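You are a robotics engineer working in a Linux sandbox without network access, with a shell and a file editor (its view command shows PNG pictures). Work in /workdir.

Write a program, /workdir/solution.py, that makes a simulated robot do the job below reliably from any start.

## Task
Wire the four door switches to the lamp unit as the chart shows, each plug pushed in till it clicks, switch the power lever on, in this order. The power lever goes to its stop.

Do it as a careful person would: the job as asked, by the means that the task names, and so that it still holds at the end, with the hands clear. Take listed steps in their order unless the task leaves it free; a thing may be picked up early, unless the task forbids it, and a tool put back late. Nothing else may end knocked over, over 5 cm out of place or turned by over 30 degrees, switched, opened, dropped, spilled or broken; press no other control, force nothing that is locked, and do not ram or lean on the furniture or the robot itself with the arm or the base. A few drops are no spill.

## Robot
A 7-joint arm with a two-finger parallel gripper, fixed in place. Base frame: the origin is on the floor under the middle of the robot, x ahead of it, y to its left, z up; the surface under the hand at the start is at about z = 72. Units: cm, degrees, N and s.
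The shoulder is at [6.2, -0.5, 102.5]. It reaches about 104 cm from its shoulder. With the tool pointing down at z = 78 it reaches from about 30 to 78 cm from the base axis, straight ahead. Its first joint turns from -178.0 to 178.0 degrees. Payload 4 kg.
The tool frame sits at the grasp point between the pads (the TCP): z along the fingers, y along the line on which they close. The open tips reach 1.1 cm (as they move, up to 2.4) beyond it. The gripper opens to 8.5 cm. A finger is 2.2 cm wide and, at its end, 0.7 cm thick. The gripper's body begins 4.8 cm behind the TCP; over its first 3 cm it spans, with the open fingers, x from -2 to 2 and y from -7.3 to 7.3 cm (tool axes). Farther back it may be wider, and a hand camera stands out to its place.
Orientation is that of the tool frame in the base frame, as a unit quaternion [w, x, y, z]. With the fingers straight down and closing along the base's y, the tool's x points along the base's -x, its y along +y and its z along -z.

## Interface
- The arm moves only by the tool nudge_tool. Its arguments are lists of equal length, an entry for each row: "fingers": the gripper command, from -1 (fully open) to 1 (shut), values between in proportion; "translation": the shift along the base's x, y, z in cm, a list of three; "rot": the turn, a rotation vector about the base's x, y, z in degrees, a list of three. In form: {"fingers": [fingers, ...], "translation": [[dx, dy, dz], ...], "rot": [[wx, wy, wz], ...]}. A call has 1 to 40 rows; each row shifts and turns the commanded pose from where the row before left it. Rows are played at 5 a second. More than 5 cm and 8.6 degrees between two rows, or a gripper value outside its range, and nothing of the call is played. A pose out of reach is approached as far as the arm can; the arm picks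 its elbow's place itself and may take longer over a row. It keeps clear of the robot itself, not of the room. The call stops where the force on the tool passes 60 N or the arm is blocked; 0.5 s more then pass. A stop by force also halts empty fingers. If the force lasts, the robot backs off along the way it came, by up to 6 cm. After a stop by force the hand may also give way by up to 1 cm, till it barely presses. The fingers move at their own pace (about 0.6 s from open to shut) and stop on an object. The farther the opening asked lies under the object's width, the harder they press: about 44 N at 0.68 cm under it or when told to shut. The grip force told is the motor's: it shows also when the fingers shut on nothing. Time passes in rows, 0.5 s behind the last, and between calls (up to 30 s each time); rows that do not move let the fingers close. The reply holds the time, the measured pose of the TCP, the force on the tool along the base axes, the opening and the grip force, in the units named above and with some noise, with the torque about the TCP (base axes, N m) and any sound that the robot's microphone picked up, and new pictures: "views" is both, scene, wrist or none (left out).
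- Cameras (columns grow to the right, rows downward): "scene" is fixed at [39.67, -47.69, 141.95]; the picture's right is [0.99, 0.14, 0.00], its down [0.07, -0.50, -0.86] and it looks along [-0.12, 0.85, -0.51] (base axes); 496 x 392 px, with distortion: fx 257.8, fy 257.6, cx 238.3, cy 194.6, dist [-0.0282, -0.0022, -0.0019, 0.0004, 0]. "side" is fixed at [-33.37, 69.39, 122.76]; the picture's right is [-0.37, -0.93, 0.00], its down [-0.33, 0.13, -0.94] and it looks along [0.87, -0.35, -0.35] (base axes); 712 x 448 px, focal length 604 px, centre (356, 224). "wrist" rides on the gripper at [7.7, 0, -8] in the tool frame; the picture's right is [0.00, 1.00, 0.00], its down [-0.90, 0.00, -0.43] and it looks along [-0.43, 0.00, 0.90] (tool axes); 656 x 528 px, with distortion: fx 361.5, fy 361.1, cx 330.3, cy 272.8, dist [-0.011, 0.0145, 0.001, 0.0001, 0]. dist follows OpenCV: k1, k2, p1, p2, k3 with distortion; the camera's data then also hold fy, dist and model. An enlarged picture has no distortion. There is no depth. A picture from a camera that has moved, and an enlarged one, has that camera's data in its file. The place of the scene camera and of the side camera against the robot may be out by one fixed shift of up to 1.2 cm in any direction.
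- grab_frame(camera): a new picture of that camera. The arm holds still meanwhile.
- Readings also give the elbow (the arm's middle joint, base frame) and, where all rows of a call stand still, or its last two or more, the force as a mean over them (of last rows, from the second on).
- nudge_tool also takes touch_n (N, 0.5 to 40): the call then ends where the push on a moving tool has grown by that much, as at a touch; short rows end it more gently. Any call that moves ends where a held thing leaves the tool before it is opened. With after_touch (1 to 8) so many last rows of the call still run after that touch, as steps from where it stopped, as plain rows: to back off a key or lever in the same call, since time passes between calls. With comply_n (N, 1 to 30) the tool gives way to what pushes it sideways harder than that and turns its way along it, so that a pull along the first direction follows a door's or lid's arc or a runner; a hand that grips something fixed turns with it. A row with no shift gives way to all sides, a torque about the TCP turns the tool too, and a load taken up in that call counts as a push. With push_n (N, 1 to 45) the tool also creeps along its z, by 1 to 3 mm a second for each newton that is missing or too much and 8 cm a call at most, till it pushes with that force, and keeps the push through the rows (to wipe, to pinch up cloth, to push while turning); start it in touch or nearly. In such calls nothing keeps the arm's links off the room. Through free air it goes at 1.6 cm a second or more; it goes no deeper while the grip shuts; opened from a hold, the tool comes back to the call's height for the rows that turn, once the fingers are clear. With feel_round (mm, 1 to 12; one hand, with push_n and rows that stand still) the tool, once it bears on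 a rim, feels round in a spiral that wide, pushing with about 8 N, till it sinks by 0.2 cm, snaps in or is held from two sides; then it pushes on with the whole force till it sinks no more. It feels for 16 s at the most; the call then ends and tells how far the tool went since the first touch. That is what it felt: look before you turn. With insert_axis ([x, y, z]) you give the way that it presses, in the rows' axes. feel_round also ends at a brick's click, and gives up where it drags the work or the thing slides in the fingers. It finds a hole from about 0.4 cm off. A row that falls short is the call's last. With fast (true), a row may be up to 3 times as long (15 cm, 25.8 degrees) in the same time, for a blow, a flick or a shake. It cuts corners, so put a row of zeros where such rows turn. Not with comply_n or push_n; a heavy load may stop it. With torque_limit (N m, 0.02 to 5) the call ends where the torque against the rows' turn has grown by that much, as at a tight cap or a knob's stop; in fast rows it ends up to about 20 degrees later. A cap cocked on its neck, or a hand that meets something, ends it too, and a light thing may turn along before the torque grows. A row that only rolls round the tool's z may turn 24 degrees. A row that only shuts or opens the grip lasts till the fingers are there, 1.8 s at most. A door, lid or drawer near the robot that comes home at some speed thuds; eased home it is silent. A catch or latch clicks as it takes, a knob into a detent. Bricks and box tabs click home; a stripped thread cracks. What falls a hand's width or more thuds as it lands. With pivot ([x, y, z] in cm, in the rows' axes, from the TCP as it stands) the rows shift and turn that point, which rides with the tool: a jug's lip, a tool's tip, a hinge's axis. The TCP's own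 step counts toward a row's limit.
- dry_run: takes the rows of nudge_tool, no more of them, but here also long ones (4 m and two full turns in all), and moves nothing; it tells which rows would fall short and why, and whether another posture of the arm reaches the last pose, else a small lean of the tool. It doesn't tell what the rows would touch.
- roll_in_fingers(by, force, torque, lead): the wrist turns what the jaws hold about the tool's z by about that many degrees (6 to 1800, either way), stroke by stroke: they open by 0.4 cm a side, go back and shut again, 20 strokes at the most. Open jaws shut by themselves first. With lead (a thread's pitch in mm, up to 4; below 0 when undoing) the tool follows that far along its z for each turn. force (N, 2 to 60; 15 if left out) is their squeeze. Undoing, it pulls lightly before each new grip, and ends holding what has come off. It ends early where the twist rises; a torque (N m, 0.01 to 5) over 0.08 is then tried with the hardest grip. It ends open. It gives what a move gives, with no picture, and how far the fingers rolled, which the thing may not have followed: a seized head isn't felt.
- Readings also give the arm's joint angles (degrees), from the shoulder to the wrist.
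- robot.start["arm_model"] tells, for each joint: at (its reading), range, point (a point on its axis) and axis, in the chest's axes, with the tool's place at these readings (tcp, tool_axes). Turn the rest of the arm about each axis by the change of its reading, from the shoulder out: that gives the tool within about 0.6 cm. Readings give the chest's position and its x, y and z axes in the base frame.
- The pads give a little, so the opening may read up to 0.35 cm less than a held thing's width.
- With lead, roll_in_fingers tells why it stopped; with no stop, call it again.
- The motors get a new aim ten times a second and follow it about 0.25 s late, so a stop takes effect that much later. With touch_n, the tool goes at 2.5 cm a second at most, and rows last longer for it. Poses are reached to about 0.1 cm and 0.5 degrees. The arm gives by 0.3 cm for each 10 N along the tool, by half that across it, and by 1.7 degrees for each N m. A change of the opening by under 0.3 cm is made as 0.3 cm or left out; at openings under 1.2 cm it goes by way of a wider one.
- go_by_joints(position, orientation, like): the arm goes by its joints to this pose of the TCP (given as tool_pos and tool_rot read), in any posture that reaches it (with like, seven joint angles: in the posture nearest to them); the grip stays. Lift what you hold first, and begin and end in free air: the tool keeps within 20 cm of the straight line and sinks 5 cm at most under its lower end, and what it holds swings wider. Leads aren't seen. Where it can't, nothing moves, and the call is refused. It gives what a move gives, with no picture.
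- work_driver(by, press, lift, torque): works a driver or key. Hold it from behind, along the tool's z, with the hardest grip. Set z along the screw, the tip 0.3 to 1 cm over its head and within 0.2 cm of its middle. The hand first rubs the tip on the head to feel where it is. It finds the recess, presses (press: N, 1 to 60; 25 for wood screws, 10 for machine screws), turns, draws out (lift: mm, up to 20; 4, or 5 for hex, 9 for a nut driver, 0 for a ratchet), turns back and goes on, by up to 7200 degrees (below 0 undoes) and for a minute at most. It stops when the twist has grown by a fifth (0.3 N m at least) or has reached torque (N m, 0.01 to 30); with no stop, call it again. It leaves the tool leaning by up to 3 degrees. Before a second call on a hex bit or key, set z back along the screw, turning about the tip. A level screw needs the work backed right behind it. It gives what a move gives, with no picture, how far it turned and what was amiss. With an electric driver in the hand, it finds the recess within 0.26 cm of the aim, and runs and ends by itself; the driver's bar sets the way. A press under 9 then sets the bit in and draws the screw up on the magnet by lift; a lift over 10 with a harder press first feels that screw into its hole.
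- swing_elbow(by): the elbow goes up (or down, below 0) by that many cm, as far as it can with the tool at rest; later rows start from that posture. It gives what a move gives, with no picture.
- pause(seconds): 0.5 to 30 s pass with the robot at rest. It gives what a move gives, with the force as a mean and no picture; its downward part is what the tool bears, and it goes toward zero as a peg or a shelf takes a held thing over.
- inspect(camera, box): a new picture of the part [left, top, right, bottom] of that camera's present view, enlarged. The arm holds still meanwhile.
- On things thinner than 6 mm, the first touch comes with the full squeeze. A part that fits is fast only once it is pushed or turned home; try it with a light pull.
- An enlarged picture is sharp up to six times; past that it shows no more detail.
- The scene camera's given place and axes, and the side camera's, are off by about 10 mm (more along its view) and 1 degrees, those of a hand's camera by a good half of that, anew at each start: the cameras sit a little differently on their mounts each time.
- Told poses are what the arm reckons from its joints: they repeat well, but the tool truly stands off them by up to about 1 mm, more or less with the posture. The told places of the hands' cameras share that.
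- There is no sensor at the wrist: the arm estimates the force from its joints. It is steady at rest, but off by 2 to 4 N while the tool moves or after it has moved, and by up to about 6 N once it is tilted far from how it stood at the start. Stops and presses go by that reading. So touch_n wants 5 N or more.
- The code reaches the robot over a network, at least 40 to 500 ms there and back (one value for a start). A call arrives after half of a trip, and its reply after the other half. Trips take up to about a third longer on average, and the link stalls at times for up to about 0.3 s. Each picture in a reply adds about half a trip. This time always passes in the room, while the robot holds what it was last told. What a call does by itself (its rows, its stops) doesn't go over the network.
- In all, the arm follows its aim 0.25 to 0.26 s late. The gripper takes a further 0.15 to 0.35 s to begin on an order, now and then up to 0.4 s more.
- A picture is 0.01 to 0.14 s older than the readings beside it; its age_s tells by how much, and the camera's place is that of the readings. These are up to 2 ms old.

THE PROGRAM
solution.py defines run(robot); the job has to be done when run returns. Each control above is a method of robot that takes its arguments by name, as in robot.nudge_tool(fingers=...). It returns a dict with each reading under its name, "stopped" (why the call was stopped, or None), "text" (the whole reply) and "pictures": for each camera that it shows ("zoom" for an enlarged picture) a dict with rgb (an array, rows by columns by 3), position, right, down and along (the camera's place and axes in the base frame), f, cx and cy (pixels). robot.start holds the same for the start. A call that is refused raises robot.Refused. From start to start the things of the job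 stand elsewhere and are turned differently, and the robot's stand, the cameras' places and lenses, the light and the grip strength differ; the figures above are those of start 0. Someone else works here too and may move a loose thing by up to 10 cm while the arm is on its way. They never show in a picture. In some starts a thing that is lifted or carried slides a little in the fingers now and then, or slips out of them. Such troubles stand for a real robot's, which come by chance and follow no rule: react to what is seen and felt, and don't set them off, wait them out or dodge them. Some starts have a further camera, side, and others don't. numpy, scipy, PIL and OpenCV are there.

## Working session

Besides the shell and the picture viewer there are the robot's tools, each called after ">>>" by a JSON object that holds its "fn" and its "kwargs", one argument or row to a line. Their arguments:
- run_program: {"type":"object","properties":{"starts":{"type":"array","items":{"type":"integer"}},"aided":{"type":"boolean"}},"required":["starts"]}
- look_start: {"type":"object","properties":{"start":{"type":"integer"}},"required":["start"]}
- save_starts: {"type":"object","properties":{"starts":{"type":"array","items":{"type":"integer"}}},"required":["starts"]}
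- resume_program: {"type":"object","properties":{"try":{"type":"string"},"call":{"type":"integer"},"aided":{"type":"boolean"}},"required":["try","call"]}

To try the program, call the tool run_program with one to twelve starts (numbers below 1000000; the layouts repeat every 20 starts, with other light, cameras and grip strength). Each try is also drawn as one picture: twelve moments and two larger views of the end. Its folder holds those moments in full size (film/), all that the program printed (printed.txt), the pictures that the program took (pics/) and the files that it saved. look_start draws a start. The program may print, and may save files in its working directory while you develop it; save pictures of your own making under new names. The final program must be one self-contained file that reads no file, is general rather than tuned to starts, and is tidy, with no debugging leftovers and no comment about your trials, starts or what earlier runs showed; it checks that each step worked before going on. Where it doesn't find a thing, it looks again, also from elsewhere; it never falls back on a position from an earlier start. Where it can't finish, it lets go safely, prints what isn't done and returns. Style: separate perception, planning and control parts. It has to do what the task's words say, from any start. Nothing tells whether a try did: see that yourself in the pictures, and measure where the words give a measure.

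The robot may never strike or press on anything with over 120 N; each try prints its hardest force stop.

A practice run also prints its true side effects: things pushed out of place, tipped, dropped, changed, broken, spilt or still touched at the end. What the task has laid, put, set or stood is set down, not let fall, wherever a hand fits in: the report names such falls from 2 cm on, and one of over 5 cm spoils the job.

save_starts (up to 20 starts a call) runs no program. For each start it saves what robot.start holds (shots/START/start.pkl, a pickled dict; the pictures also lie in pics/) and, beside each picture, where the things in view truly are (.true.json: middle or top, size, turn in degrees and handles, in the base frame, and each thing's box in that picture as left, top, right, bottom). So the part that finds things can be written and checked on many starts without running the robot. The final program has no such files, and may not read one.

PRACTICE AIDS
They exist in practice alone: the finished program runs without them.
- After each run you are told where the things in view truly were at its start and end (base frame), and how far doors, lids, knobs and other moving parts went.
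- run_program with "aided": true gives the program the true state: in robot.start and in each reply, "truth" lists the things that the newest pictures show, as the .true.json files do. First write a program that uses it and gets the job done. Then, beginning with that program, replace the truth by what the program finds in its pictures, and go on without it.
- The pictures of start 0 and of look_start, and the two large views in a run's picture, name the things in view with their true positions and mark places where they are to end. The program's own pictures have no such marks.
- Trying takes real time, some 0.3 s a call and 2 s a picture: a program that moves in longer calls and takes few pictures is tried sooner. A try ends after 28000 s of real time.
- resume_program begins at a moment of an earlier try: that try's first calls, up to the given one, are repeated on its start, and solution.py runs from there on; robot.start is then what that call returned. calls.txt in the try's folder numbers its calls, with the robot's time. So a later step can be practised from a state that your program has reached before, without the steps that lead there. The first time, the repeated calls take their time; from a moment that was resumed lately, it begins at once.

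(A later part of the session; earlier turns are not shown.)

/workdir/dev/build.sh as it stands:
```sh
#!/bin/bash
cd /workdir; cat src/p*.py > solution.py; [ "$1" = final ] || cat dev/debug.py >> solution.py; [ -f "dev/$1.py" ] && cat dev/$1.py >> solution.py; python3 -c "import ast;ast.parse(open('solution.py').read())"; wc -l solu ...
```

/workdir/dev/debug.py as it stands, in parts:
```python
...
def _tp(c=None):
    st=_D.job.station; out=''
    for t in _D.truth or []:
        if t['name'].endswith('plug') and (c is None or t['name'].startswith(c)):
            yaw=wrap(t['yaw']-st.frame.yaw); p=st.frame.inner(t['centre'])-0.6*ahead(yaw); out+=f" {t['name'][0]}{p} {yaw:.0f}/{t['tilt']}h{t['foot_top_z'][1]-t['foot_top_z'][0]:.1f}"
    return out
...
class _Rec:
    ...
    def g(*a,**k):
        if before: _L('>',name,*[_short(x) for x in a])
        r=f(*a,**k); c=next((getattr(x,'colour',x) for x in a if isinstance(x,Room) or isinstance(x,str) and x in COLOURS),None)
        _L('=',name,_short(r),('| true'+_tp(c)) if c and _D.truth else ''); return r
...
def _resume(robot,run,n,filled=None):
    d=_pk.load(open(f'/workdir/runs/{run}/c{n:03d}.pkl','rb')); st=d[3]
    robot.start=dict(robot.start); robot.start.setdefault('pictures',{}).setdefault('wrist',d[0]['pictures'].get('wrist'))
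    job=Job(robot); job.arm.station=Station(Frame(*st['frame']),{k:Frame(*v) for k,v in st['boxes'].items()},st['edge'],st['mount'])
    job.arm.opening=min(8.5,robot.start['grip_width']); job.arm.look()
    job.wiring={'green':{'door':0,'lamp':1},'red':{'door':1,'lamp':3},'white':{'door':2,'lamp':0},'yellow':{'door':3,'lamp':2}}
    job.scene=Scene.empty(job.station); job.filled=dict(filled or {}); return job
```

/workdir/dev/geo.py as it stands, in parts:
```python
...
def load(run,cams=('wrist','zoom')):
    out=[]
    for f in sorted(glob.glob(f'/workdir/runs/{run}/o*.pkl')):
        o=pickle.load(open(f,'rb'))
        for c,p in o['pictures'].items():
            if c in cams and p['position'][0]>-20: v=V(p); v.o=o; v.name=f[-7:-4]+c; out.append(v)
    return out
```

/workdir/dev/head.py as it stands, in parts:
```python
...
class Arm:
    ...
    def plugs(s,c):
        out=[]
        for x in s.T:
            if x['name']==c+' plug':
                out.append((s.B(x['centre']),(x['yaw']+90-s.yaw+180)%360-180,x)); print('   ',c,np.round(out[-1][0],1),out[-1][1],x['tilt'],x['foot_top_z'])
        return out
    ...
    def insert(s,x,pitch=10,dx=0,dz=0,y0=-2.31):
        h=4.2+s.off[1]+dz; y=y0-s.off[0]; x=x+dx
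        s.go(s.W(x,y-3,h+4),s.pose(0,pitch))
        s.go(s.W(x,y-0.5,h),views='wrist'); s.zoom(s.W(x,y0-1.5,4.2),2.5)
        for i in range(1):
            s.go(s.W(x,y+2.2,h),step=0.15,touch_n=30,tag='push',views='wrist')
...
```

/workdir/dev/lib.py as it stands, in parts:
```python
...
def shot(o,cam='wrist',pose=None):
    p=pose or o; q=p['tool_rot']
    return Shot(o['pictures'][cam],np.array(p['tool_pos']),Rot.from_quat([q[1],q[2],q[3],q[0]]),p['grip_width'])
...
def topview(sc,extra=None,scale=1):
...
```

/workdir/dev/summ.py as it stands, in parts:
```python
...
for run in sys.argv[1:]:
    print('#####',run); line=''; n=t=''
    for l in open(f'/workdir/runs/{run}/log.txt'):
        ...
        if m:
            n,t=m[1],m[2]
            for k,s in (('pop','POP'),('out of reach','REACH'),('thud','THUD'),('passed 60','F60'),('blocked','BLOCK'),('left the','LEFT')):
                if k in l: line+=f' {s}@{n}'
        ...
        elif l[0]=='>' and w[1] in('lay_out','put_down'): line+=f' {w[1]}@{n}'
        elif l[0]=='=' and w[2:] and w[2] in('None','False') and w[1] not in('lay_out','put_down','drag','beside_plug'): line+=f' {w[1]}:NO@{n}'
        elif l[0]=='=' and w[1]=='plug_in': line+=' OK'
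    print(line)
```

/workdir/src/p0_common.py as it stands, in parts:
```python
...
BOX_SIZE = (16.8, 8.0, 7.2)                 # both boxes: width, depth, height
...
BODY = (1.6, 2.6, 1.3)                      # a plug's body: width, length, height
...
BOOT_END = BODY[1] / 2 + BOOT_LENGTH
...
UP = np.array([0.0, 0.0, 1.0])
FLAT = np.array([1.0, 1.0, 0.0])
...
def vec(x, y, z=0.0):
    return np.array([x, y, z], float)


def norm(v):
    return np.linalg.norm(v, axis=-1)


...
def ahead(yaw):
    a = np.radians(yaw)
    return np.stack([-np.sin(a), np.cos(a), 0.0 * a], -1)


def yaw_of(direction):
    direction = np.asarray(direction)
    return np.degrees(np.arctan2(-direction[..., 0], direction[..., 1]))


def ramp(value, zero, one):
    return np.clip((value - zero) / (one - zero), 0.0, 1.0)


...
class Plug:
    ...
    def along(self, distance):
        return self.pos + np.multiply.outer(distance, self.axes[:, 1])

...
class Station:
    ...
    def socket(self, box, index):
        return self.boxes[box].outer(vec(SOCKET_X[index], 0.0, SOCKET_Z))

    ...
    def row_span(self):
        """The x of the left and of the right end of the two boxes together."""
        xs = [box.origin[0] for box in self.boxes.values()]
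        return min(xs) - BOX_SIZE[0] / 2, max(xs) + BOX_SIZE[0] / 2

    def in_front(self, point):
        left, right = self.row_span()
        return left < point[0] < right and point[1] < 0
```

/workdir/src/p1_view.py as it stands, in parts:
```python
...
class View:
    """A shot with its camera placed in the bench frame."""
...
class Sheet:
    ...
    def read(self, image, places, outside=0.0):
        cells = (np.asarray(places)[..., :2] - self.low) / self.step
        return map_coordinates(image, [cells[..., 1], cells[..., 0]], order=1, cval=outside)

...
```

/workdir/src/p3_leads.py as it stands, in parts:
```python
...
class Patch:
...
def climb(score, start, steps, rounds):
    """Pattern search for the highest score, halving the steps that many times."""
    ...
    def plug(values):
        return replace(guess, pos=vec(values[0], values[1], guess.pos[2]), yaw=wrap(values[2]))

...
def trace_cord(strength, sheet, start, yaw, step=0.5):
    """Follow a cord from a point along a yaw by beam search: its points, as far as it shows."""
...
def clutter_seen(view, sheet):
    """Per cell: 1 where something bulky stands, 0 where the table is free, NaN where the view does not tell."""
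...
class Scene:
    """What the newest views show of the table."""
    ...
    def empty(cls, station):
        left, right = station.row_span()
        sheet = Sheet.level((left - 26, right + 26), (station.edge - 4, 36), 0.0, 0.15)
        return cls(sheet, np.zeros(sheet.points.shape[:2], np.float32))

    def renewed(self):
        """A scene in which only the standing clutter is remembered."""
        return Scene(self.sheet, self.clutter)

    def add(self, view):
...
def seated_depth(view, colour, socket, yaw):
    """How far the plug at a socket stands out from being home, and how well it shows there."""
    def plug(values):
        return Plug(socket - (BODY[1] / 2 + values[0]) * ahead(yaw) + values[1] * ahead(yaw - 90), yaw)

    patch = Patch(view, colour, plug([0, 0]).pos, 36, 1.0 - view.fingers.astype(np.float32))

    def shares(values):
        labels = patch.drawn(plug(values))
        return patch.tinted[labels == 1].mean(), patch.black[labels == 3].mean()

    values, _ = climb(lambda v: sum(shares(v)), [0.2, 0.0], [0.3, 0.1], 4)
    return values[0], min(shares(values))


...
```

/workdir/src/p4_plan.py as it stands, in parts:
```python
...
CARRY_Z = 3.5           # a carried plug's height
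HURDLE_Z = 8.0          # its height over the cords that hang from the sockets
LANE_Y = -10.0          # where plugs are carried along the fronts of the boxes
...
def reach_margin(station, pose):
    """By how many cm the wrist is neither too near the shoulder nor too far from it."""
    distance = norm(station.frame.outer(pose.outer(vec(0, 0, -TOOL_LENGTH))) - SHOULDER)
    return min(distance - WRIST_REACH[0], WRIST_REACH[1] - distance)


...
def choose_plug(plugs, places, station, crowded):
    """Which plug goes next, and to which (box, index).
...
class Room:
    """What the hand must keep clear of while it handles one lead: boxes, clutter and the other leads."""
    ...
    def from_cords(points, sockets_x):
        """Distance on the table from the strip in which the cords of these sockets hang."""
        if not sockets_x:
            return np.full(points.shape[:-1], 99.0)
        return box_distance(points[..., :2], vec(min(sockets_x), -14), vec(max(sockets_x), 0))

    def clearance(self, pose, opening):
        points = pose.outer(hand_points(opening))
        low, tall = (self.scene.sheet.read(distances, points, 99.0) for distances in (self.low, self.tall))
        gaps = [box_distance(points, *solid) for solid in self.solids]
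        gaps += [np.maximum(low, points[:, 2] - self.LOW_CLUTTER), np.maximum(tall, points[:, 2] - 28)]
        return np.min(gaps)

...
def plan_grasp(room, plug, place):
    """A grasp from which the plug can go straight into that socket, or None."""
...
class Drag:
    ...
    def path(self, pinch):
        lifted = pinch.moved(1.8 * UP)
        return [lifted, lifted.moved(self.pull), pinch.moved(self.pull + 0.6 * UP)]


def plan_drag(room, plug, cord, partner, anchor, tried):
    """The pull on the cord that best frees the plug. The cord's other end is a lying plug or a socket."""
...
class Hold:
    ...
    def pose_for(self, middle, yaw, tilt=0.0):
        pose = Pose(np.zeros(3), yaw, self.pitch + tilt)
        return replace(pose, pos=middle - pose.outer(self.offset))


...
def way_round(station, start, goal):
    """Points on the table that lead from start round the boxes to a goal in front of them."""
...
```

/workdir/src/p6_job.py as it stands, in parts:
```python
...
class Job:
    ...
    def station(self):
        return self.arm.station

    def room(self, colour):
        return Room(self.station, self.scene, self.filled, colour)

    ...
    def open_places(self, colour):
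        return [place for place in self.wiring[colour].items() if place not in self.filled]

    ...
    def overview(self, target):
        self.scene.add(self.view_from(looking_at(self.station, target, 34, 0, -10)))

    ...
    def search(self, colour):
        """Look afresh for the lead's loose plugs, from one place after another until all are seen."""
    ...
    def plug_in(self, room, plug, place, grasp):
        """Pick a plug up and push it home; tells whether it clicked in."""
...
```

```bash
cd /workdir; cat > dev/ed.py <<'E'
class Ed:
    def __init__(s,p): s.p='/workdir/'+p; s.s=open(s.p).read()
    def sub(s,a,b):
        assert s.s.count(a)==1,(s.s.count(a),a); s.s=s.s.replace(a,b); open(s.p,'w').write(s.s)
    def between(s,a,b,new):
        i=s.s.index(a); j=s.s.index(b,i) if b else len(s.s); s.s=s.s[:i]+new+s.s[j:]; open(s.p,'w').write(s.s)
E
python3 - <<'E'
import sys; sys.path.insert(0,'dev'); from ed import Ed
e=Ed('src/p4_plan.py')
e.between('def way_round','def route_to_socket','''def way_round(station, start, goal):
    """Points on the table that lead from start round the boxes to a goal in front of them."""
    left, right = station.row_span()
    x, y = start[:2]
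    stops = [(x, y)]
    if y > -4 and not station.in_front(start):
        side = left - 5.5 if x < (left + right) / 2 else right + 5.5
        if left - 2 < x < right + 2 and y > BOX_SIZE[1]:
            stops.append((side, BOX_SIZE[1] + 5))
        stops.append((side, -7.0))
    x, y = stops[-1]
    if abs(goal[0] - x) > 8:
        stops.append((x + 4 * np.sign(goal[0] - x), np.clip(y, LANE_Y - 2, LANE_Y)))
    stops = np.array([vec(*stop) for stop in stops] + [goal * FLAT])
    return stops[np.r_[True, norm(np.diff(stops, axis=0)) > 1.0]]


def carrying(room, hold, point, yaws):
    """The pose that holds the plug over a point, at the first of the yaws in reach: low, but over what is wired."""
    height = CARRY_Z + (HURDLE_Z - CARRY_Z) * ramp(room.from_cords(point, room.wired), 9.0, 4.0)
    poses = (hold.pose_for(point + z * UP, yaw, tilt)
             for z, yaw, tilt in product(np.arange(height, 14.0, 1.5), yaws, (0, -6, 6, -12, 12, -20, -28)))
    return next((pose for pose in poses if reach_margin(room.station, pose) > 0
                 and room.clearance(pose, BODY[0]) > 1.4), hold.pose_for(point + height * UP, yaws[-1]))


def carry_route(room, hold, plug, goal, goal_yaw):
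    """Poses that carry a plug nose first where it can, so that its cord trails flat behind it."""
    stops = way_round(room.station, plug.pos, goal)
    route = [carrying(room, hold, stops[0], [plug.yaw])]
    for start, end in zip(stops, stops[1:]):
        heading, length = yaw_of(end - start), norm(end - start)
        if abs(heading) > 140:
            heading = abs(heading) * np.sign(start[0] - goal[0])
        wanted = np.clip(goal_yaw, heading - 65, heading + 65) if length > 4 else route[-1].yaw
        for point in np.linspace(start, end, int(length / 3) + 3)[1:]:
            last = route[-1].yaw
            route.append(carrying(room, hold, point, np.linspace(np.clip(wanted, last - 75, last + 75), last, 4)))
    return route + [carrying(room, hold, stops[-1], [goal_yaw])]


''')
E
dev/build.sh; cd dev; python3 t9.py
```

```text
1867 solution.py
[ -0.86 -45.76  30.43] -18.531158980033755
128 0.1509418487548828
10 15 t 0.02 0.25 best 24.0 n>10 25 [-14.  26. -87.  92.  26.  87. 151.]
20 19 t 0.02 0.3 best 24.0 n>10 26 [109.  32. 105.  96. 149. -93.  41.]
10 21 t 0.03 0.34 best 24.0 n>10 27 [-14.  26. -87.  92.  26.  87. 151.]
[(-34, 15, 6, -24, 10), (-34, 13, 6, -99, 4), (-35, 11, 6, -109, 4), (-35, 8, 6, -109, 10), (-35, 6, 6, -109, 10), (-36, 3, 6, -109, 10), (-36, 1, 6, -109, 10), (-36, -2, 6, -109, 10), (-36, -4, 6, -109, 10), (-37, -7, 6, -109, 10), (-35, -8, 6, -62, 10), (-34, -9, 6, -62, 10), (-33, -10, 7, -62, 10), (-30, -11, 9, -20, 10), (-28, -10, 10, -20, 10), (-25, -10, 10, -20, 10), (-23, -10, 10, -20, 10), (-21, -10, 10, -20, 10), (-19, -9, 10, -20, 10), (-16, -9, 10, -20, 10), (-16, -9, 10, 0, 10), (-16, -9, 10, 0, 10), (-16, -4, 10, 0, 10), (-16, -4, 6, 0, 10)]
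15 28 t 0.04 0.37 best 20.0 n>10 23 [-14.  26. -87.  92.  26.  87. 151.]
5 29 t 0.03 0.38 best 22.0 n>10 32 [ -14.   31.  -94.   92. -149.  -90.  -36.]
10 6 t 0.01 0.24 best 24.0 n>10 15 [-14.  26. -87.  92.  26.  87. 151.]
19.3 26.0 | 14.0 26.0 | 7.2 26.0 | 21.9 26.0 | 4.5 26.0 | 18.0 26.0 | 14.6 26.0 | 16.8 25.0 | 21.4 26.0 | 1.7 21.0 | 5.3 20.0 | 22.2 26.0 | 2.2 16.0 | 
```

>>> {"fn": "run_program", "kwargs": {
  "starts": [21,40],
  "aided": true
}}

```text
start 21: the program ran to its end; ended at 873 s after 347 calls; force stops 0; side effects: none; picture: runs/015_start21/film.png
truly, at the start (base frame, cm): green test lead middle [52.1, 29.7, 72.2]; green plug middle [58.7, 40.1, 72.6], turned -56.0 degrees; green plug middle [61.3, 36.3, 72.6], turned -56.0 degrees; red test lead middle [16.5, 39.1, 72.2]; red plug middle [9.2, 48.6, 72.6], turned 27.0 degrees; red plug middle [13.3, 50.7, 72.6], turned 27.0 degrees; white test lead middle [32.2, 28.3, 72.2]; white plug middle [36.5, 17.2, 72.6], turned -170.0 degrees; white plug middle [32.0, 16.4, 72.6], turned -170.0 degrees; yellow test lead middle [16.0, 63.5, 72.2]; yellow plug middle [25.3, 71.3, 72.6], turned -69.0 degrees; yellow plug middle [27.0, 67.0, 72.6], turned -69.0 degrees; power lever middle [40.0, 33.9, 81.1], turned to -22.0 degrees (shut -22.0, open 22.0)
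truly, at the end (base frame, cm): green test lead middle [22.3, 36.3, 74.7]; green plug middle [37.0, 32.7, 76.2], turned -45.0 degrees; green plug middle [18.6, 51.1, 76.2], turned 135.0 degrees; red test lead middle [26.7, 32.7, 73.9]; red plug middle [21.4, 48.3, 76.2], turned -45.0 degrees; red plug middle [42.6, 27.1, 76.2], turned -45.0 degrees; white test lead middle [25.4, 39.3, 74.2]; white plug middle [24.3, 45.5, 76.2], turned -45.0 degrees; white plug middle [34.2, 35.6, 76.2], turned -45.0 degrees; yellow test lead middle [26.7, 30.8, 74.1]; yellow plug middle [39.8, 29.9, 76.2], turned -45.0 degrees; yellow plug middle [27.1, 42.6, 76.2], turned -45.0 degrees; power lever middle [40.9, 32.9, 81.1], turned to 22.0 degrees (shut -22.0, open 22.0); scrap tray middle [57.3, 13.4, 74.0], turned -45.0 degrees; wiring chart middle [52.3, 69.2, 85.3], turned -40.0 degrees
truly, parts that move: power lever turns from -22 (shut) to 22 (open) degrees: -22 at the start, -22 to 22 on the way, 22 at the end
real 577 cpu 53

start 40: the program ran to its end; ended at 895 s after 377 calls; force stops 0; side effects: none; picture: runs/015_start40/film.png
truly, at the start (base frame, cm): green test lead middle [64.9, 34.7, 72.2]; green plug middle [64.3, 46.6, 72.6], turned -9.0 degrees; green plug middle [68.9, 45.9, 72.6], turned -9.0 degrees; red test lead middle [38.9, 42.1, 72.2]; red plug middle [29.3, 49.2, 72.6], turned 52.0 degrees; red plug middle [30.6, 50.3, 72.6], turned 52.0 degrees; white test lead middle [34.1, 35.9, 72.2]; white plug middle [45.7, 33.1, 72.6], turned -121.0 degrees; white plug middle [43.6, 28.5, 72.6], turned -114.0 degrees; yellow test lead middle [35.8, 63.6, 72.3]; yellow plug middle [43.0, 68.2, 72.6], turned -29.0 degrees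; yellow plug middle [47.0, 66.0, 72.6], turned -29.0 degrees; power lever middle [50.6, 37.4, 81.1], turned to -22.0 degrees (shut -22.0, open 22.0)
truly, at the end (base frame, cm): green test lead middle [32.6, 39.7, 74.7]; green plug middle [47.6, 36.3, 76.2], turned -45.0 degrees; green plug middle [29.2, 54.6, 76.1], turned -45.0 degrees; red test lead middle [37.3, 35.7, 74.0]; red plug middle [32.0, 51.8, 76.2], turned -45.0 degrees; red plug middle [53.3, 30.6, 76.2], turned -45.0 degrees; white test lead middle [39.6, 27.1, 72.8]; white plug middle [43.1, 32.8, 72.6], turned -47.0 degrees; white plug middle [44.7, 39.0, 76.2], turned -45.0 degrees; yellow test lead middle [38.2, 33.0, 74.0]; yellow plug middle [50.4, 33.4, 76.1], turned -45.0 degrees; yellow plug middle [37.7, 46.1, 76.2], turned -45.0 degrees; power lever middle [51.5, 36.4, 81.1], turned to 22.0 degrees (shut -22.0, open 22.0); scrap tray middle [68.0, 16.7, 74.0], turned -43.0 degrees; wiring chart middle [65.6, 71.4, 85.3], turned -43.0 degrees
truly, parts that move: power lever turns from -22 (shut) to 22 (open) degrees: -22 at the start, -22 to 22 on the way, 22 at the end
real 640 cpu 103
```

```bash
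cd /workdir; python3 dev/summ.py 015_start21 015_start40; grep -h "seated_depth" runs/015_start40/log.txt | cut -c1-40 | tr '\n' ' '; grep -ho " g[0-9]* q" runs/015_start40/log.txt | sort | uniq -c | sort -rn | head -3
```

```text
##### 015_start21
 J@3 ! NOPOSTURE J@18 J@40
42 t113 search [([5.5 -15.4] y-124 m0.9), ([8.1 -11.7] y-124 m0.9)] white INdoor2 between_fingers:NO@44 OK
60 t173 search [([-0.1 -14.2] y-116 m0.9)] white INlamp0 between_fingers:NO@62 OK
76 t222 search [([-32.2 -9.3] y72 m0.8), ([-30.8 -4.9] y72 m0.8)] red INlamp3 J@79 between_fingers:NO@81 OK
103 t308 search [([-24.1 -11.1] y76 m0.8)] red INdoor1 between_fingers:NO@105 OK
124 t367 search [([-33.4 16.0] y-24 m0.8), ([-37.7 17.8] y-24 m0.8)] yellow INdoor3 between_fingers:NO@126 OK
144 t436 search [([-33.5 0.7] y32 m0.9)] plan_grasp:NO@144 yellow Drag([-31.1 -2.9 0.] y-139 by [-0. -6. 0.]) between_fingers:NO@148
159 t470 search [([-32.3 -4.6] y28 m0.8)] yellow INlamp2 between_fingers:NO@161 OK J@178
180 t539 search [([12.6 18.4] y-12 m0.9), ([7.9 19.3] y-8 m0.9)] green INlamp1 J@183 between_fingers:NO@185 OK
202 t631 search [([10.2 3.1] y-28 m0.8)] plan_grasp:NO@202 green Drag([2.7 -9.7 0.] y-47 by [-2.0 -5.6 0.]) between_fingers:NO@206
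216 t663 search [([9.7 3.2] y-20 m0.7)] plan_grasp:NO@216 green Drag([0.8 -12.2 0.] y-95 by [1.3 3.7 0.]) between_fingers:NO@220
231 t699 search [([12.0 0.5] y-44 m0.8)] plan_grasp:NO@231 green Drag([4.3 -7.7 0.] y-2 by [-3.4 -2. 0.]) between_fingers:NO@235
246 t736 search [([9.4 -0.1] y-28 m0.9)] plan_grasp:NO@246 green Drag([2.5 -9.4 0.] y175 by [15.7 -2.7 0.]) between_fingers:NO@250
261 t770 search [([14.1 -0.6] y-16 m0.9)] green INdoor0 between_fingers:NO@263 OK check_sockets:NO@286
##### 015_start40
 J@3 J@14 J@28
38 t82 search [([0.0 -9.2] y-68 m0.9), ([-1.6 -4.4] y-76 m0.9)] plan_grasp:NO@38 white Drag([-10.1 -6.9 0.] y108 by [-5.7 -6.8 0.]) between_fingers:NO@42
53 t111 search [([-7.9 -9.0] y-68 m0.9), ([-0.1 -9.3] y-64 m0.9)] white INdoor2 between_fingers:NO@55 OK
71 t157 search [([-0.1 -9.5] y-44 m0.9)] white INlamp0 between_fingers:NO@73 OK
97 t219 search [([-23.3 -2.7] y96 m0.9), ([-23.6 -4.1] y92 m0.4)] plan_grasp:NO@97 plan_drag:NO@99
109 t247 search [([-23.3 -2.7] y96 m0.9), ([-23.5 -4.2] y96 m0.6)] plan_grasp:NO@109 plan_drag:NO@111
119 t269 search [([-23.3 -2.7] y96 m0.9), ([-23.3 -4.2] y96 m0.9)] plan_grasp:NO@119 plan_drag:NO@121
133 t298 search [([-23.3 -3.3] y76 m0.9)] plan_grasp:NO@133 red Drag([-13.1 -4.0 0.] y-97 by [-18.1 -10.5 0.]) between_fingers:NO@137 POP@144 check_sockets:NO@152
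154 t338 search [([-37.0 -6.2] y36 m0.8), ([-23.9 -2.0] y36 m0.8)] plan_grasp:NO@154 red Drag([-20.9 -7.0 0.] y-158 by [-7.7 -4.5 0.]) between_fingers:NO@158
169 t365 search [([-35.2 -7.8] y40 m0.9), ([-30.4 -5.6] y24 m0.8)] red INlamp3 between_fingers:NO@171 OK
187 t421 search [([-28.3 -11.0] y80 m0.8)] plan_grasp:NO@187 red Drag([-19.5 -12.1 0.] y-100 by [7.7 4.5 0.]) J@192 between_fingers:NO@194
205 t456 search [([-20.3 -7.8] y96 m0.8)] plan_grasp:NO@205 red Drag([-13.0 -7.8 0.] y-107 by [20.6 -3.6 0.]) between_fingers:NO@209
220 t486 search [([-0.4 -12.0] y84 m0.9)] red INdoor1 OK
244 t548 search [([-27.5 18.0] y16 m0.7), ([-23.2 19.4] y16 m0.7)] plan_grasp:NO@244 yellow Drag([-33.4 5.1 0.] y117 by [-13.5 -16.0 0.]) between_fingers:NO@248
259 t582 search [([-35.6 2.9] y12 m0.9), ([-37.9 1.8] y0 m0.9)] plan_grasp:NO@259 yellow Drag([-35.2 -1.3 0.] y155 by [-2.0 -5.6 0.]) between_fingers:NO@263
274 t612 search [([-35.9 -2.7] y16 m0.9), ([-38.0 1.7] y0 m0.8)] yellow INdoor3 between_fingers:NO@276 OK
297 t672 search [([-38.5 -1.2] y76 m0.8)] yellow INlamp2 between_fingers:NO@299 OK
315 t733 search [([2.8 18.0] y36 m0.7), ([6.6 20.7] y36 m0.7)] plan_grasp:NO@315 green Drag([12.5 4.8 0.] y-130 by [7.1 -19.7 0.]) between_fingers:NO@319
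330 t762 search [([11.5 -1.2] y20 m0.9), ([13.5 3.0] y28 m0.9)] green INlamp1 between_fingers:NO@332 OK
348 t811 search [([14.4 -0.6] y-24 m0.9)] green INdoor0 between_fingers:NO@350 OK check_sockets:NO@370
= seated_depth [0.05, 0.82] | true w[-31 = seated_depth [-1.79, 0.41] | true w[-3 = seated_depth [-1.64, 0.54] | true w[-3 = seated_depth [0.05, 0.83] | true w[-2. = seated_depth [0.01, 0.73] | true r[-24 = seated_depth [0.09, 0.70] | true y[ 1. = seated_depth [-0.02, 0.75] | true g[-2 = seated_depth [-2.35, 0.64] | true w[-2 = seated_depth [0.01, 0.76] | true r[-24 = seated_depth [0.09, 0.69] | true y[ 1. = seated_depth [0.05, 0.67] | true g[-2.     275  g0 q
     59  g25 q
     23  g24 q
```

View /workdir/runs/015_start40/film.png

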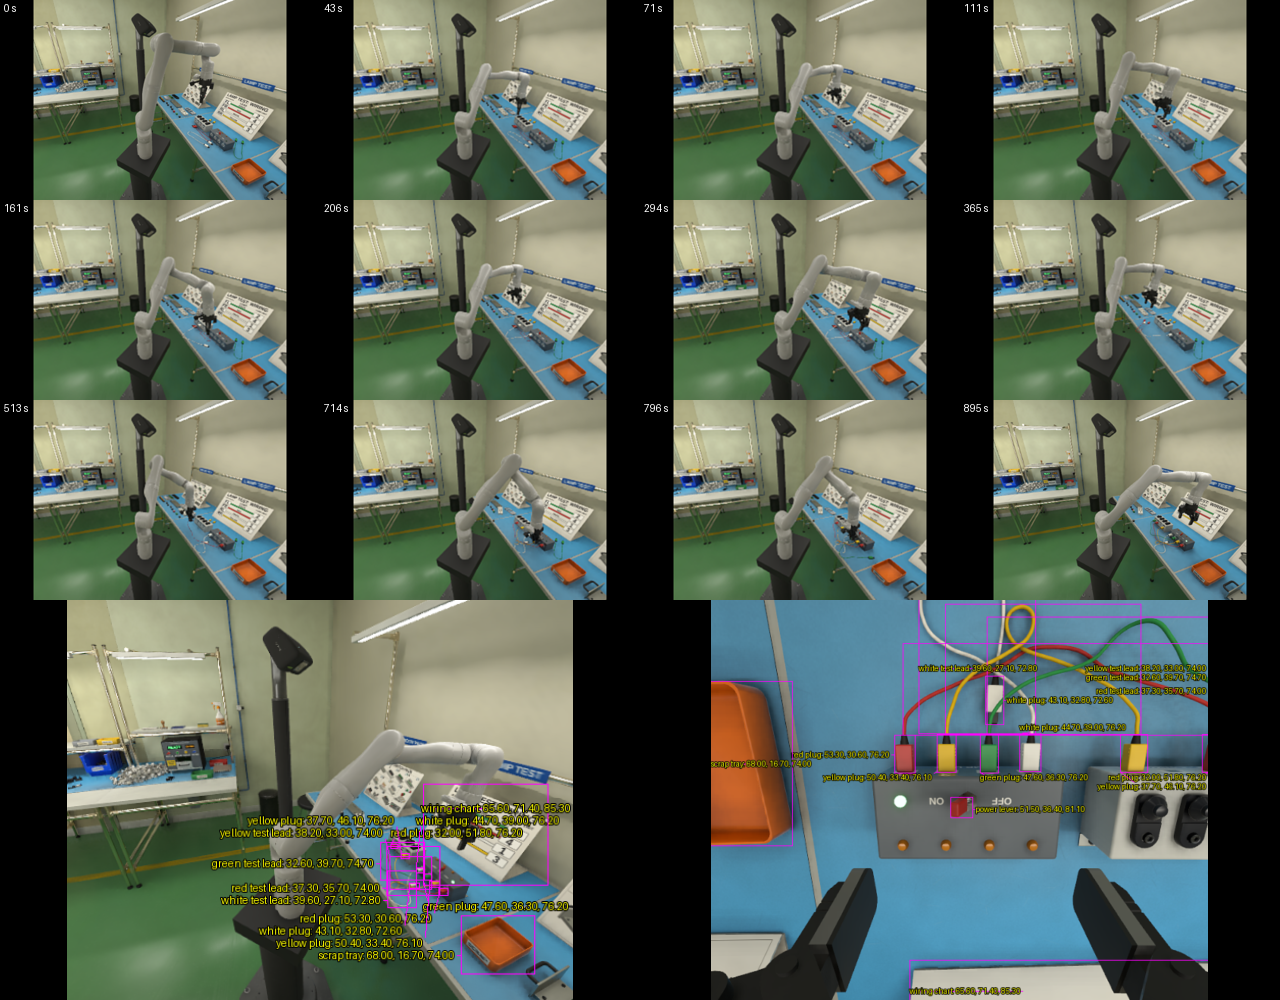

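```bash
cd /workdir; python3 - <<'E'
import sys; sys.path.insert(0,'dev'); from ed import Ed
e=Ed('dev/summ.py')
e.sub("not in('lay_out','put_down','drag','beside_plug')","not in('lay_out','put_down','drag','between_fingers','check_sockets')")
e.sub("        elif l[0]=='=' and w[1]=='plug_in': line+=' OK'","        elif l[0]=='=' and w[1]=='plug_in': line+=' OK'\n        elif l[0]=='=' and w[1] in('check_sockets','press_from_behind','nose_is_held') or w[1:3]==['between_fingers','True']: line+=f' {w[1]}@{n}'\n        elif w[1]=='nose_sag' and abs(float(w[2]))>=.2: line+=' sag'+w[2]\n        if w[1]=='find_hole' and probes>1: line+=f' probes{probes}'\n        probes=0")
e.sub("            n,t=m[1],m[2]\n","            n,t=m[1],m[2]; probes+=\"'touch_n': 11\" in l\n")
e.sub("line=''; n=t=''","line=''; n=t=''; probes=0")
E
cat > dev/replay.py <<'E'
from lib import *
from kin import station
import re
def state(run,n,k=1):
    """scene as it was after picture n with the last k overview pictures as current views; filled from the log"""
    st=station(run,n); sc=Scene.empty(st); ns=[]; filled={}; place=None
    for l in open(f'/workdir/runs/{run}/log.txt'):
        m=re.match(r"  (\d+) t.* p(\S+) r.* w(\S+) g.*wrist",l)
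        m0=re.match(r"\s+(\d+) ",l)
        if m0 and int(m0[1])>n: break
        if m and float(m[3])>8 and abs(float(m[2])+10)<1.5: ns.append(int(m[1]))
        m=re.match(r"> plug_in\s+(\w+).*\[(door|lamp), (\d)\]",l)
        if m: place=(m[2],int(m[3])); c=m[1]
        if l.startswith('= plug_in True'): filled[place]=c
    V=lambda i:View(shot(pickle.load(open(f'/workdir/runs/{run}/c{i:03d}.pkl','rb'))[0]),st)
    for i in ns[:4]:
        v=V(i); f=clutter_seen(v,sc.sheet); sc.seen=f if sc.seen is None else np.fmin(sc.seen,f)
    sc.clutter=np.nan_to_num(sc.seen).astype(np.float32); sc=sc.renewed()
    for i in ns[-k:]: sc.add(V(i))
    return st,sc,filled
def crop(im,sc,x0,x1,y0,y1,scale):
    a=((np.array([x0,y0])-sc.sheet.low)/sc.sheet.step*scale).astype(int); b=((np.array([x1,y1])-sc.sheet.low)/sc.sheet.step*scale).astype(int); H=im.shape[0]
    return im[max(H-b[1],0):H-max(a[1],0),max(a[0],0):b[0]]
if __name__=='__main__':
    ims=[]
    for spec in sys.argv[1:]:
        run,n,c=spec.split(':'); st,sc,filled=state(run,int(n),2); room=Room(st,sc,filled,c)
        own=[p for p in filled if filled[p]==c]; plugs=sc.plugs[c][:2-len(own)]; plug=next((p for p in plugs if plan_grasp(room,p,('door',0)) is None),plugs[0])
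        partner=next((p for p in plugs if p is not plug),None); anchor=st.socket(*own[0])-3.7*ahead(0) if own else None
        cord=trace_cord(sc.cord(c),sc.sheet,plug.along(-BOOT_END),plug.yaw+180); d=plan_drag(room,plug,cord,partner,anchor,[])
        print(spec,plug.pos,plug.yaw,len(cord),d)
        ex=[(cord,(0,0,0))]+([(np.array([d.point,d.point+d.pull]),(255,0,255))] if d else [])
        x=np.clip(plug.pos[0],-28,5); ims.append(crop(topview(sc,ex,2),sc,x-20,x+20,-21,21,2)[:540,:530])
    ims=[cv2.resize(i,(530,540)) for i in ims]
    while len(ims)%3 and len(ims)>3: ims.append(ims[0]*0)
    cv2.imwrite('/tmp/a.png',np.vstack([np.hstack(ims[k:k+3]) for k in range(0,len(ims),3)]))
E
python3 dev/summ.py 015_start21 015_start40 | grep -o "probes[0-9]*\|press_from[a-z_@0-9:A-Z]*\|sag[-0-9.]*\|nose_is[a-z_@0-9]*" | tr '\n' ' '; cd dev; python3 replay.py 015_start21:146:yellow 015_start21:204:green 015_start21:218:green 015_start21:248:green 015_start40:99:red 015_start40:246:yellow
```

```text
sag-0.2 probes2 sag-0.2 probes2 probes2 sag-0.2 probes2 sag-0.2 probes2 015_start21:146:yellow [-33.59   0.74   0.65] 32.0 27 Drag(point=array([-31.11,  -2.89,   0.  ]), yaw=np.float64(-140.99999999999997), pull=array([-0., -6.,  0.]))
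015_start21:204:green [10.21  3.14  0.65] -28.0 73 Drag(point=array([ 2.73, -9.7 ,  0.  ]), yaw=np.float64(-46.999999999999986), pull=array([-2.05, -5.64,  0.  ]))
015_start21:218:green [9.76 3.29 0.65] -16.0 73 Drag(point=array([  0.9 , -12.31,   0.  ]), yaw=np.float64(-94.50000000000003), pull=array([-3.94,  0.69,  0.  ]))
015_start21:248:green [ 9.46 -0.16  0.65] -28.0 73 Drag(point=array([  2.23, -10.93,   0.  ]), yaw=np.float64(151.92025212562365), pull=array([15.76, -2.78,  0.  ]))
015_start40:99:red [-23.39  -3.53   0.65] 76.0 73 Drag(point=array([-13.11,  -4.17,   0.  ]), yaw=np.float64(-100.513109341305), pull=array([-18.19, -10.5 ,   0.  ]))
015_start40:246:yellow [-23.24  19.27   0.65] 16.0 5 None
```

View /tmp/a.png

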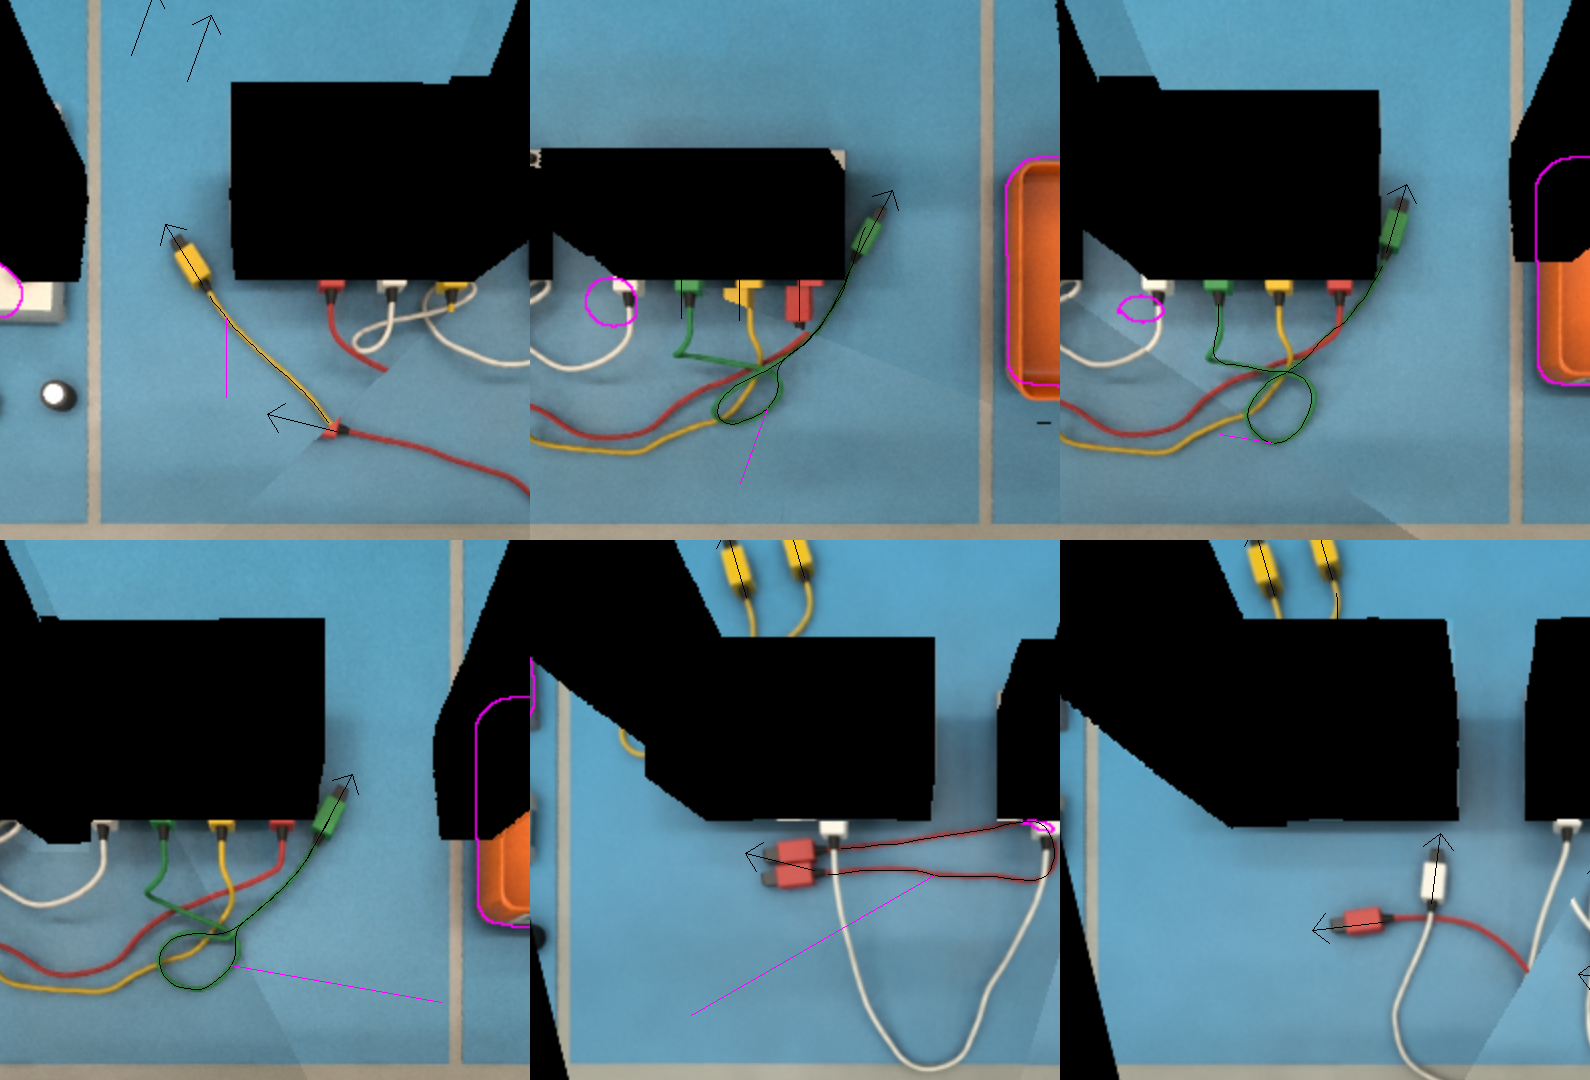

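```bash
cd /workdir; python3 - <<'E'
import sys; sys.path.insert(0,'dev'); from ed import Ed
e=Ed('src/p3_leads.py')
e.sub('''    values, _ = climb(lambda v: sum(shares(v)), [0.2, 0.0], [0.3, 0.1], 4)
''','''    values, _ = climb(lambda v: sum(shares(v)) - 9 * (v[0] < -0.25 or abs(v[1]) > 0.3), [0.2, 0.0], [0.3, 0.1], 4)
''')
e=Ed('src/p4_plan.py')
e.sub('''        side = left - 5.5 if x < (left + right) / 2 else right + 5.5
        if left - 2 < x < right + 2 and y > BOX_SIZE[1]:
            stops.append((side, BOX_SIZE[1] + 5))
        stops.append((side, -7.0))
    x, y = stops[-1]
    if abs(goal[0] - x) > 8:
''','''        end, outward = (left, -1) if x < (left + right) / 2 else (right, 1)
        if left - 2 < x < right + 2 and y > BOX_SIZE[1]:
            stops.append((end + 5 * outward, BOX_SIZE[1] + 4))
        stops.append((end + 8 * outward, station.edge + 4.5) if towing else (end + 5.5 * outward, -7.0))
    x, y = stops[-1]
    if abs(goal[0] - x) > 8 and y > LANE_Y:
''')
e.sub("np.sign(goal[0] - x), np.clip(y, LANE_Y - 2, LANE_Y)))","np.sign(goal[0] - x), LANE_Y))")
e.sub('''def way_round(station, start, goal):
    """Points on the table that lead from start round the boxes to a goal in front of them."""''','''def way_round(station, start, goal, towing):
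    """Points on the table that lead round the boxes to a goal in front; widely, if a second plug is in tow."""''')
e.sub("way_round(room.station, plug.pos, goal)","way_round(room.station, plug.pos, goal, len(room.wired) == len(room.wired_by_others))")
E
cat > dev/e2.py <<'E'
import json as _js
def _run(robot):
    V=_js.load(open('/workdir/dev/var.json'))
    W={'green':{'door':0,'lamp':1},'red':{'door':1,'lamp':3},'white':{'door':2,'lamp':0},'yellow':{'door':3,'lamp':2}}
    c=V['colour']; filled={p:k for k in V['done'] for p in W[k].items()}
    job=_resume(robot,V['run'],V['n'],filled); arm=job.arm
    job.last_seen[c]=vec(*V['at']); job.overview(vec(V['at'][0]*1.2,0)); plugs=job.search(c); room=job.room(c)
    plug,place=choose_plug(plugs,job.open_places(c),job.station,True)
    if V.get('push'):
        global carry_route
        old=carry_route
        def carry_route(room,hold,plug,goal,goal_yaw):
            stops=way_round(room.station,plug.pos,goal,True); k=int(np.argmin(stops[:,1])); out=np.sign(stops[k][0]+11)
            route=[hold.pose_for(stops[0]+V['z']*UP,plug.yaw)]
            for i in range(1,k+1): route.append(hold.pose_for(stops[i]+V['z']*UP,-out*V['push'] if i==k else out*15))
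            return route+old(room,hold,replace(plug,pos=stops[k],yaw=route[-1].yaw),goal,goal_yaw)
    job.plug_in(room,plug,place,plan_grasp(room,plug,place))
    job.overview(vec(V['at'][0]*.8,-6)); print(_tp(c))
E
dev/build.sh e2; echo '{"run":"015_start21","n":180,"colour":"green","done":["white","red","yellow"],"at":[10,18]}' > dev/var.json; grep -h "nose_sag" runs/015_start*/log.txt | awk '{printf "%s ",$3}'
```

```text
1885 solution.py
-0.03 -0.05 -0.24 -0.22 -0.11 -0.09 0.13 0.07 0.02 -0.02 0.00 -0.25 -0.21 -0.16 -0.07 -0.07 
```

>>> {"fn": "resume_program", "kwargs": {
  "try": "015_start21",
  "call": 180,
  "aided": true
}}

```text
start 21: the program ran to its end; ended at 638 s after 39 calls; force stops 0; side effects: none; picture: runs/016_start21/film.png
truly, at the start (base frame, cm): green test lead middle [52.1, 29.7, 72.2]; green plug middle [58.7, 40.1, 72.6], turned -56.0 degrees; green plug middle [61.3, 36.3, 72.6], turned -56.0 degrees; red test lead middle [16.5, 39.1, 72.2]; red plug middle [9.2, 48.6, 72.6], turned 27.0 degrees; red plug middle [13.3, 50.7, 72.6], turned 27.0 degrees; white test lead middle [32.2, 28.3, 72.2]; white plug middle [36.5, 17.2, 72.6], turned -170.0 degrees; white plug middle [32.0, 16.4, 72.6], turned -170.0 degrees; yellow test lead middle [16.0, 63.5, 72.2]; yellow plug middle [25.3, 71.3, 72.6], turned -69.0 degrees; yellow plug middle [27.0, 67.0, 72.6], turned -69.0 degrees; power lever middle [40.0, 33.9, 81.1], turned to -22.0 degrees (shut -22.0, open 22.0)
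truly, at the end (base frame, cm): green test lead middle [40.6, 24.7, 73.9]; green plug middle [36.6, 32.3, 76.1], turned -45.0 degrees; green plug middle [56.3, 28.3, 72.6], turned -75.0 degrees; red test lead middle [26.6, 32.2, 73.9]; red plug middle [21.4, 48.3, 76.2], turned -45.0 degrees; red plug middle [42.6, 27.1, 76.2], turned -45.0 degrees; white test lead middle [25.4, 38.0, 74.5]; white plug middle [24.3, 45.5, 76.2], turned -45.0 degrees; white plug middle [34.2, 35.6, 76.2], turned -45.0 degrees; yellow test lead middle [25.6, 30.3, 74.4]; yellow plug middle [37.5, 29.9, 73.1], turned -142.0 degrees; yellow plug middle [27.1, 42.6, 76.2], turned -45.0 degrees; power lever middle [40.0, 33.9, 81.1], turned to -22.0 degrees (shut -22.0, open 22.0); scrap tray middle [57.3, 13.4, 74.0], turned -45.0 degrees; brass thumb nut middle [72.6, 0.9, 76.5], turned -45.0 degrees
truly, parts that move: power lever turns from -22 (shut) to 22 (open) degrees: -22 at the start, -22 to -22 on the way, -22 at the end
 g[-2.06 -1.88  4.01] -0/93h1.5 g[14.41  9.29  0.51] -30/90h1.3
real 74 cpu 7
```

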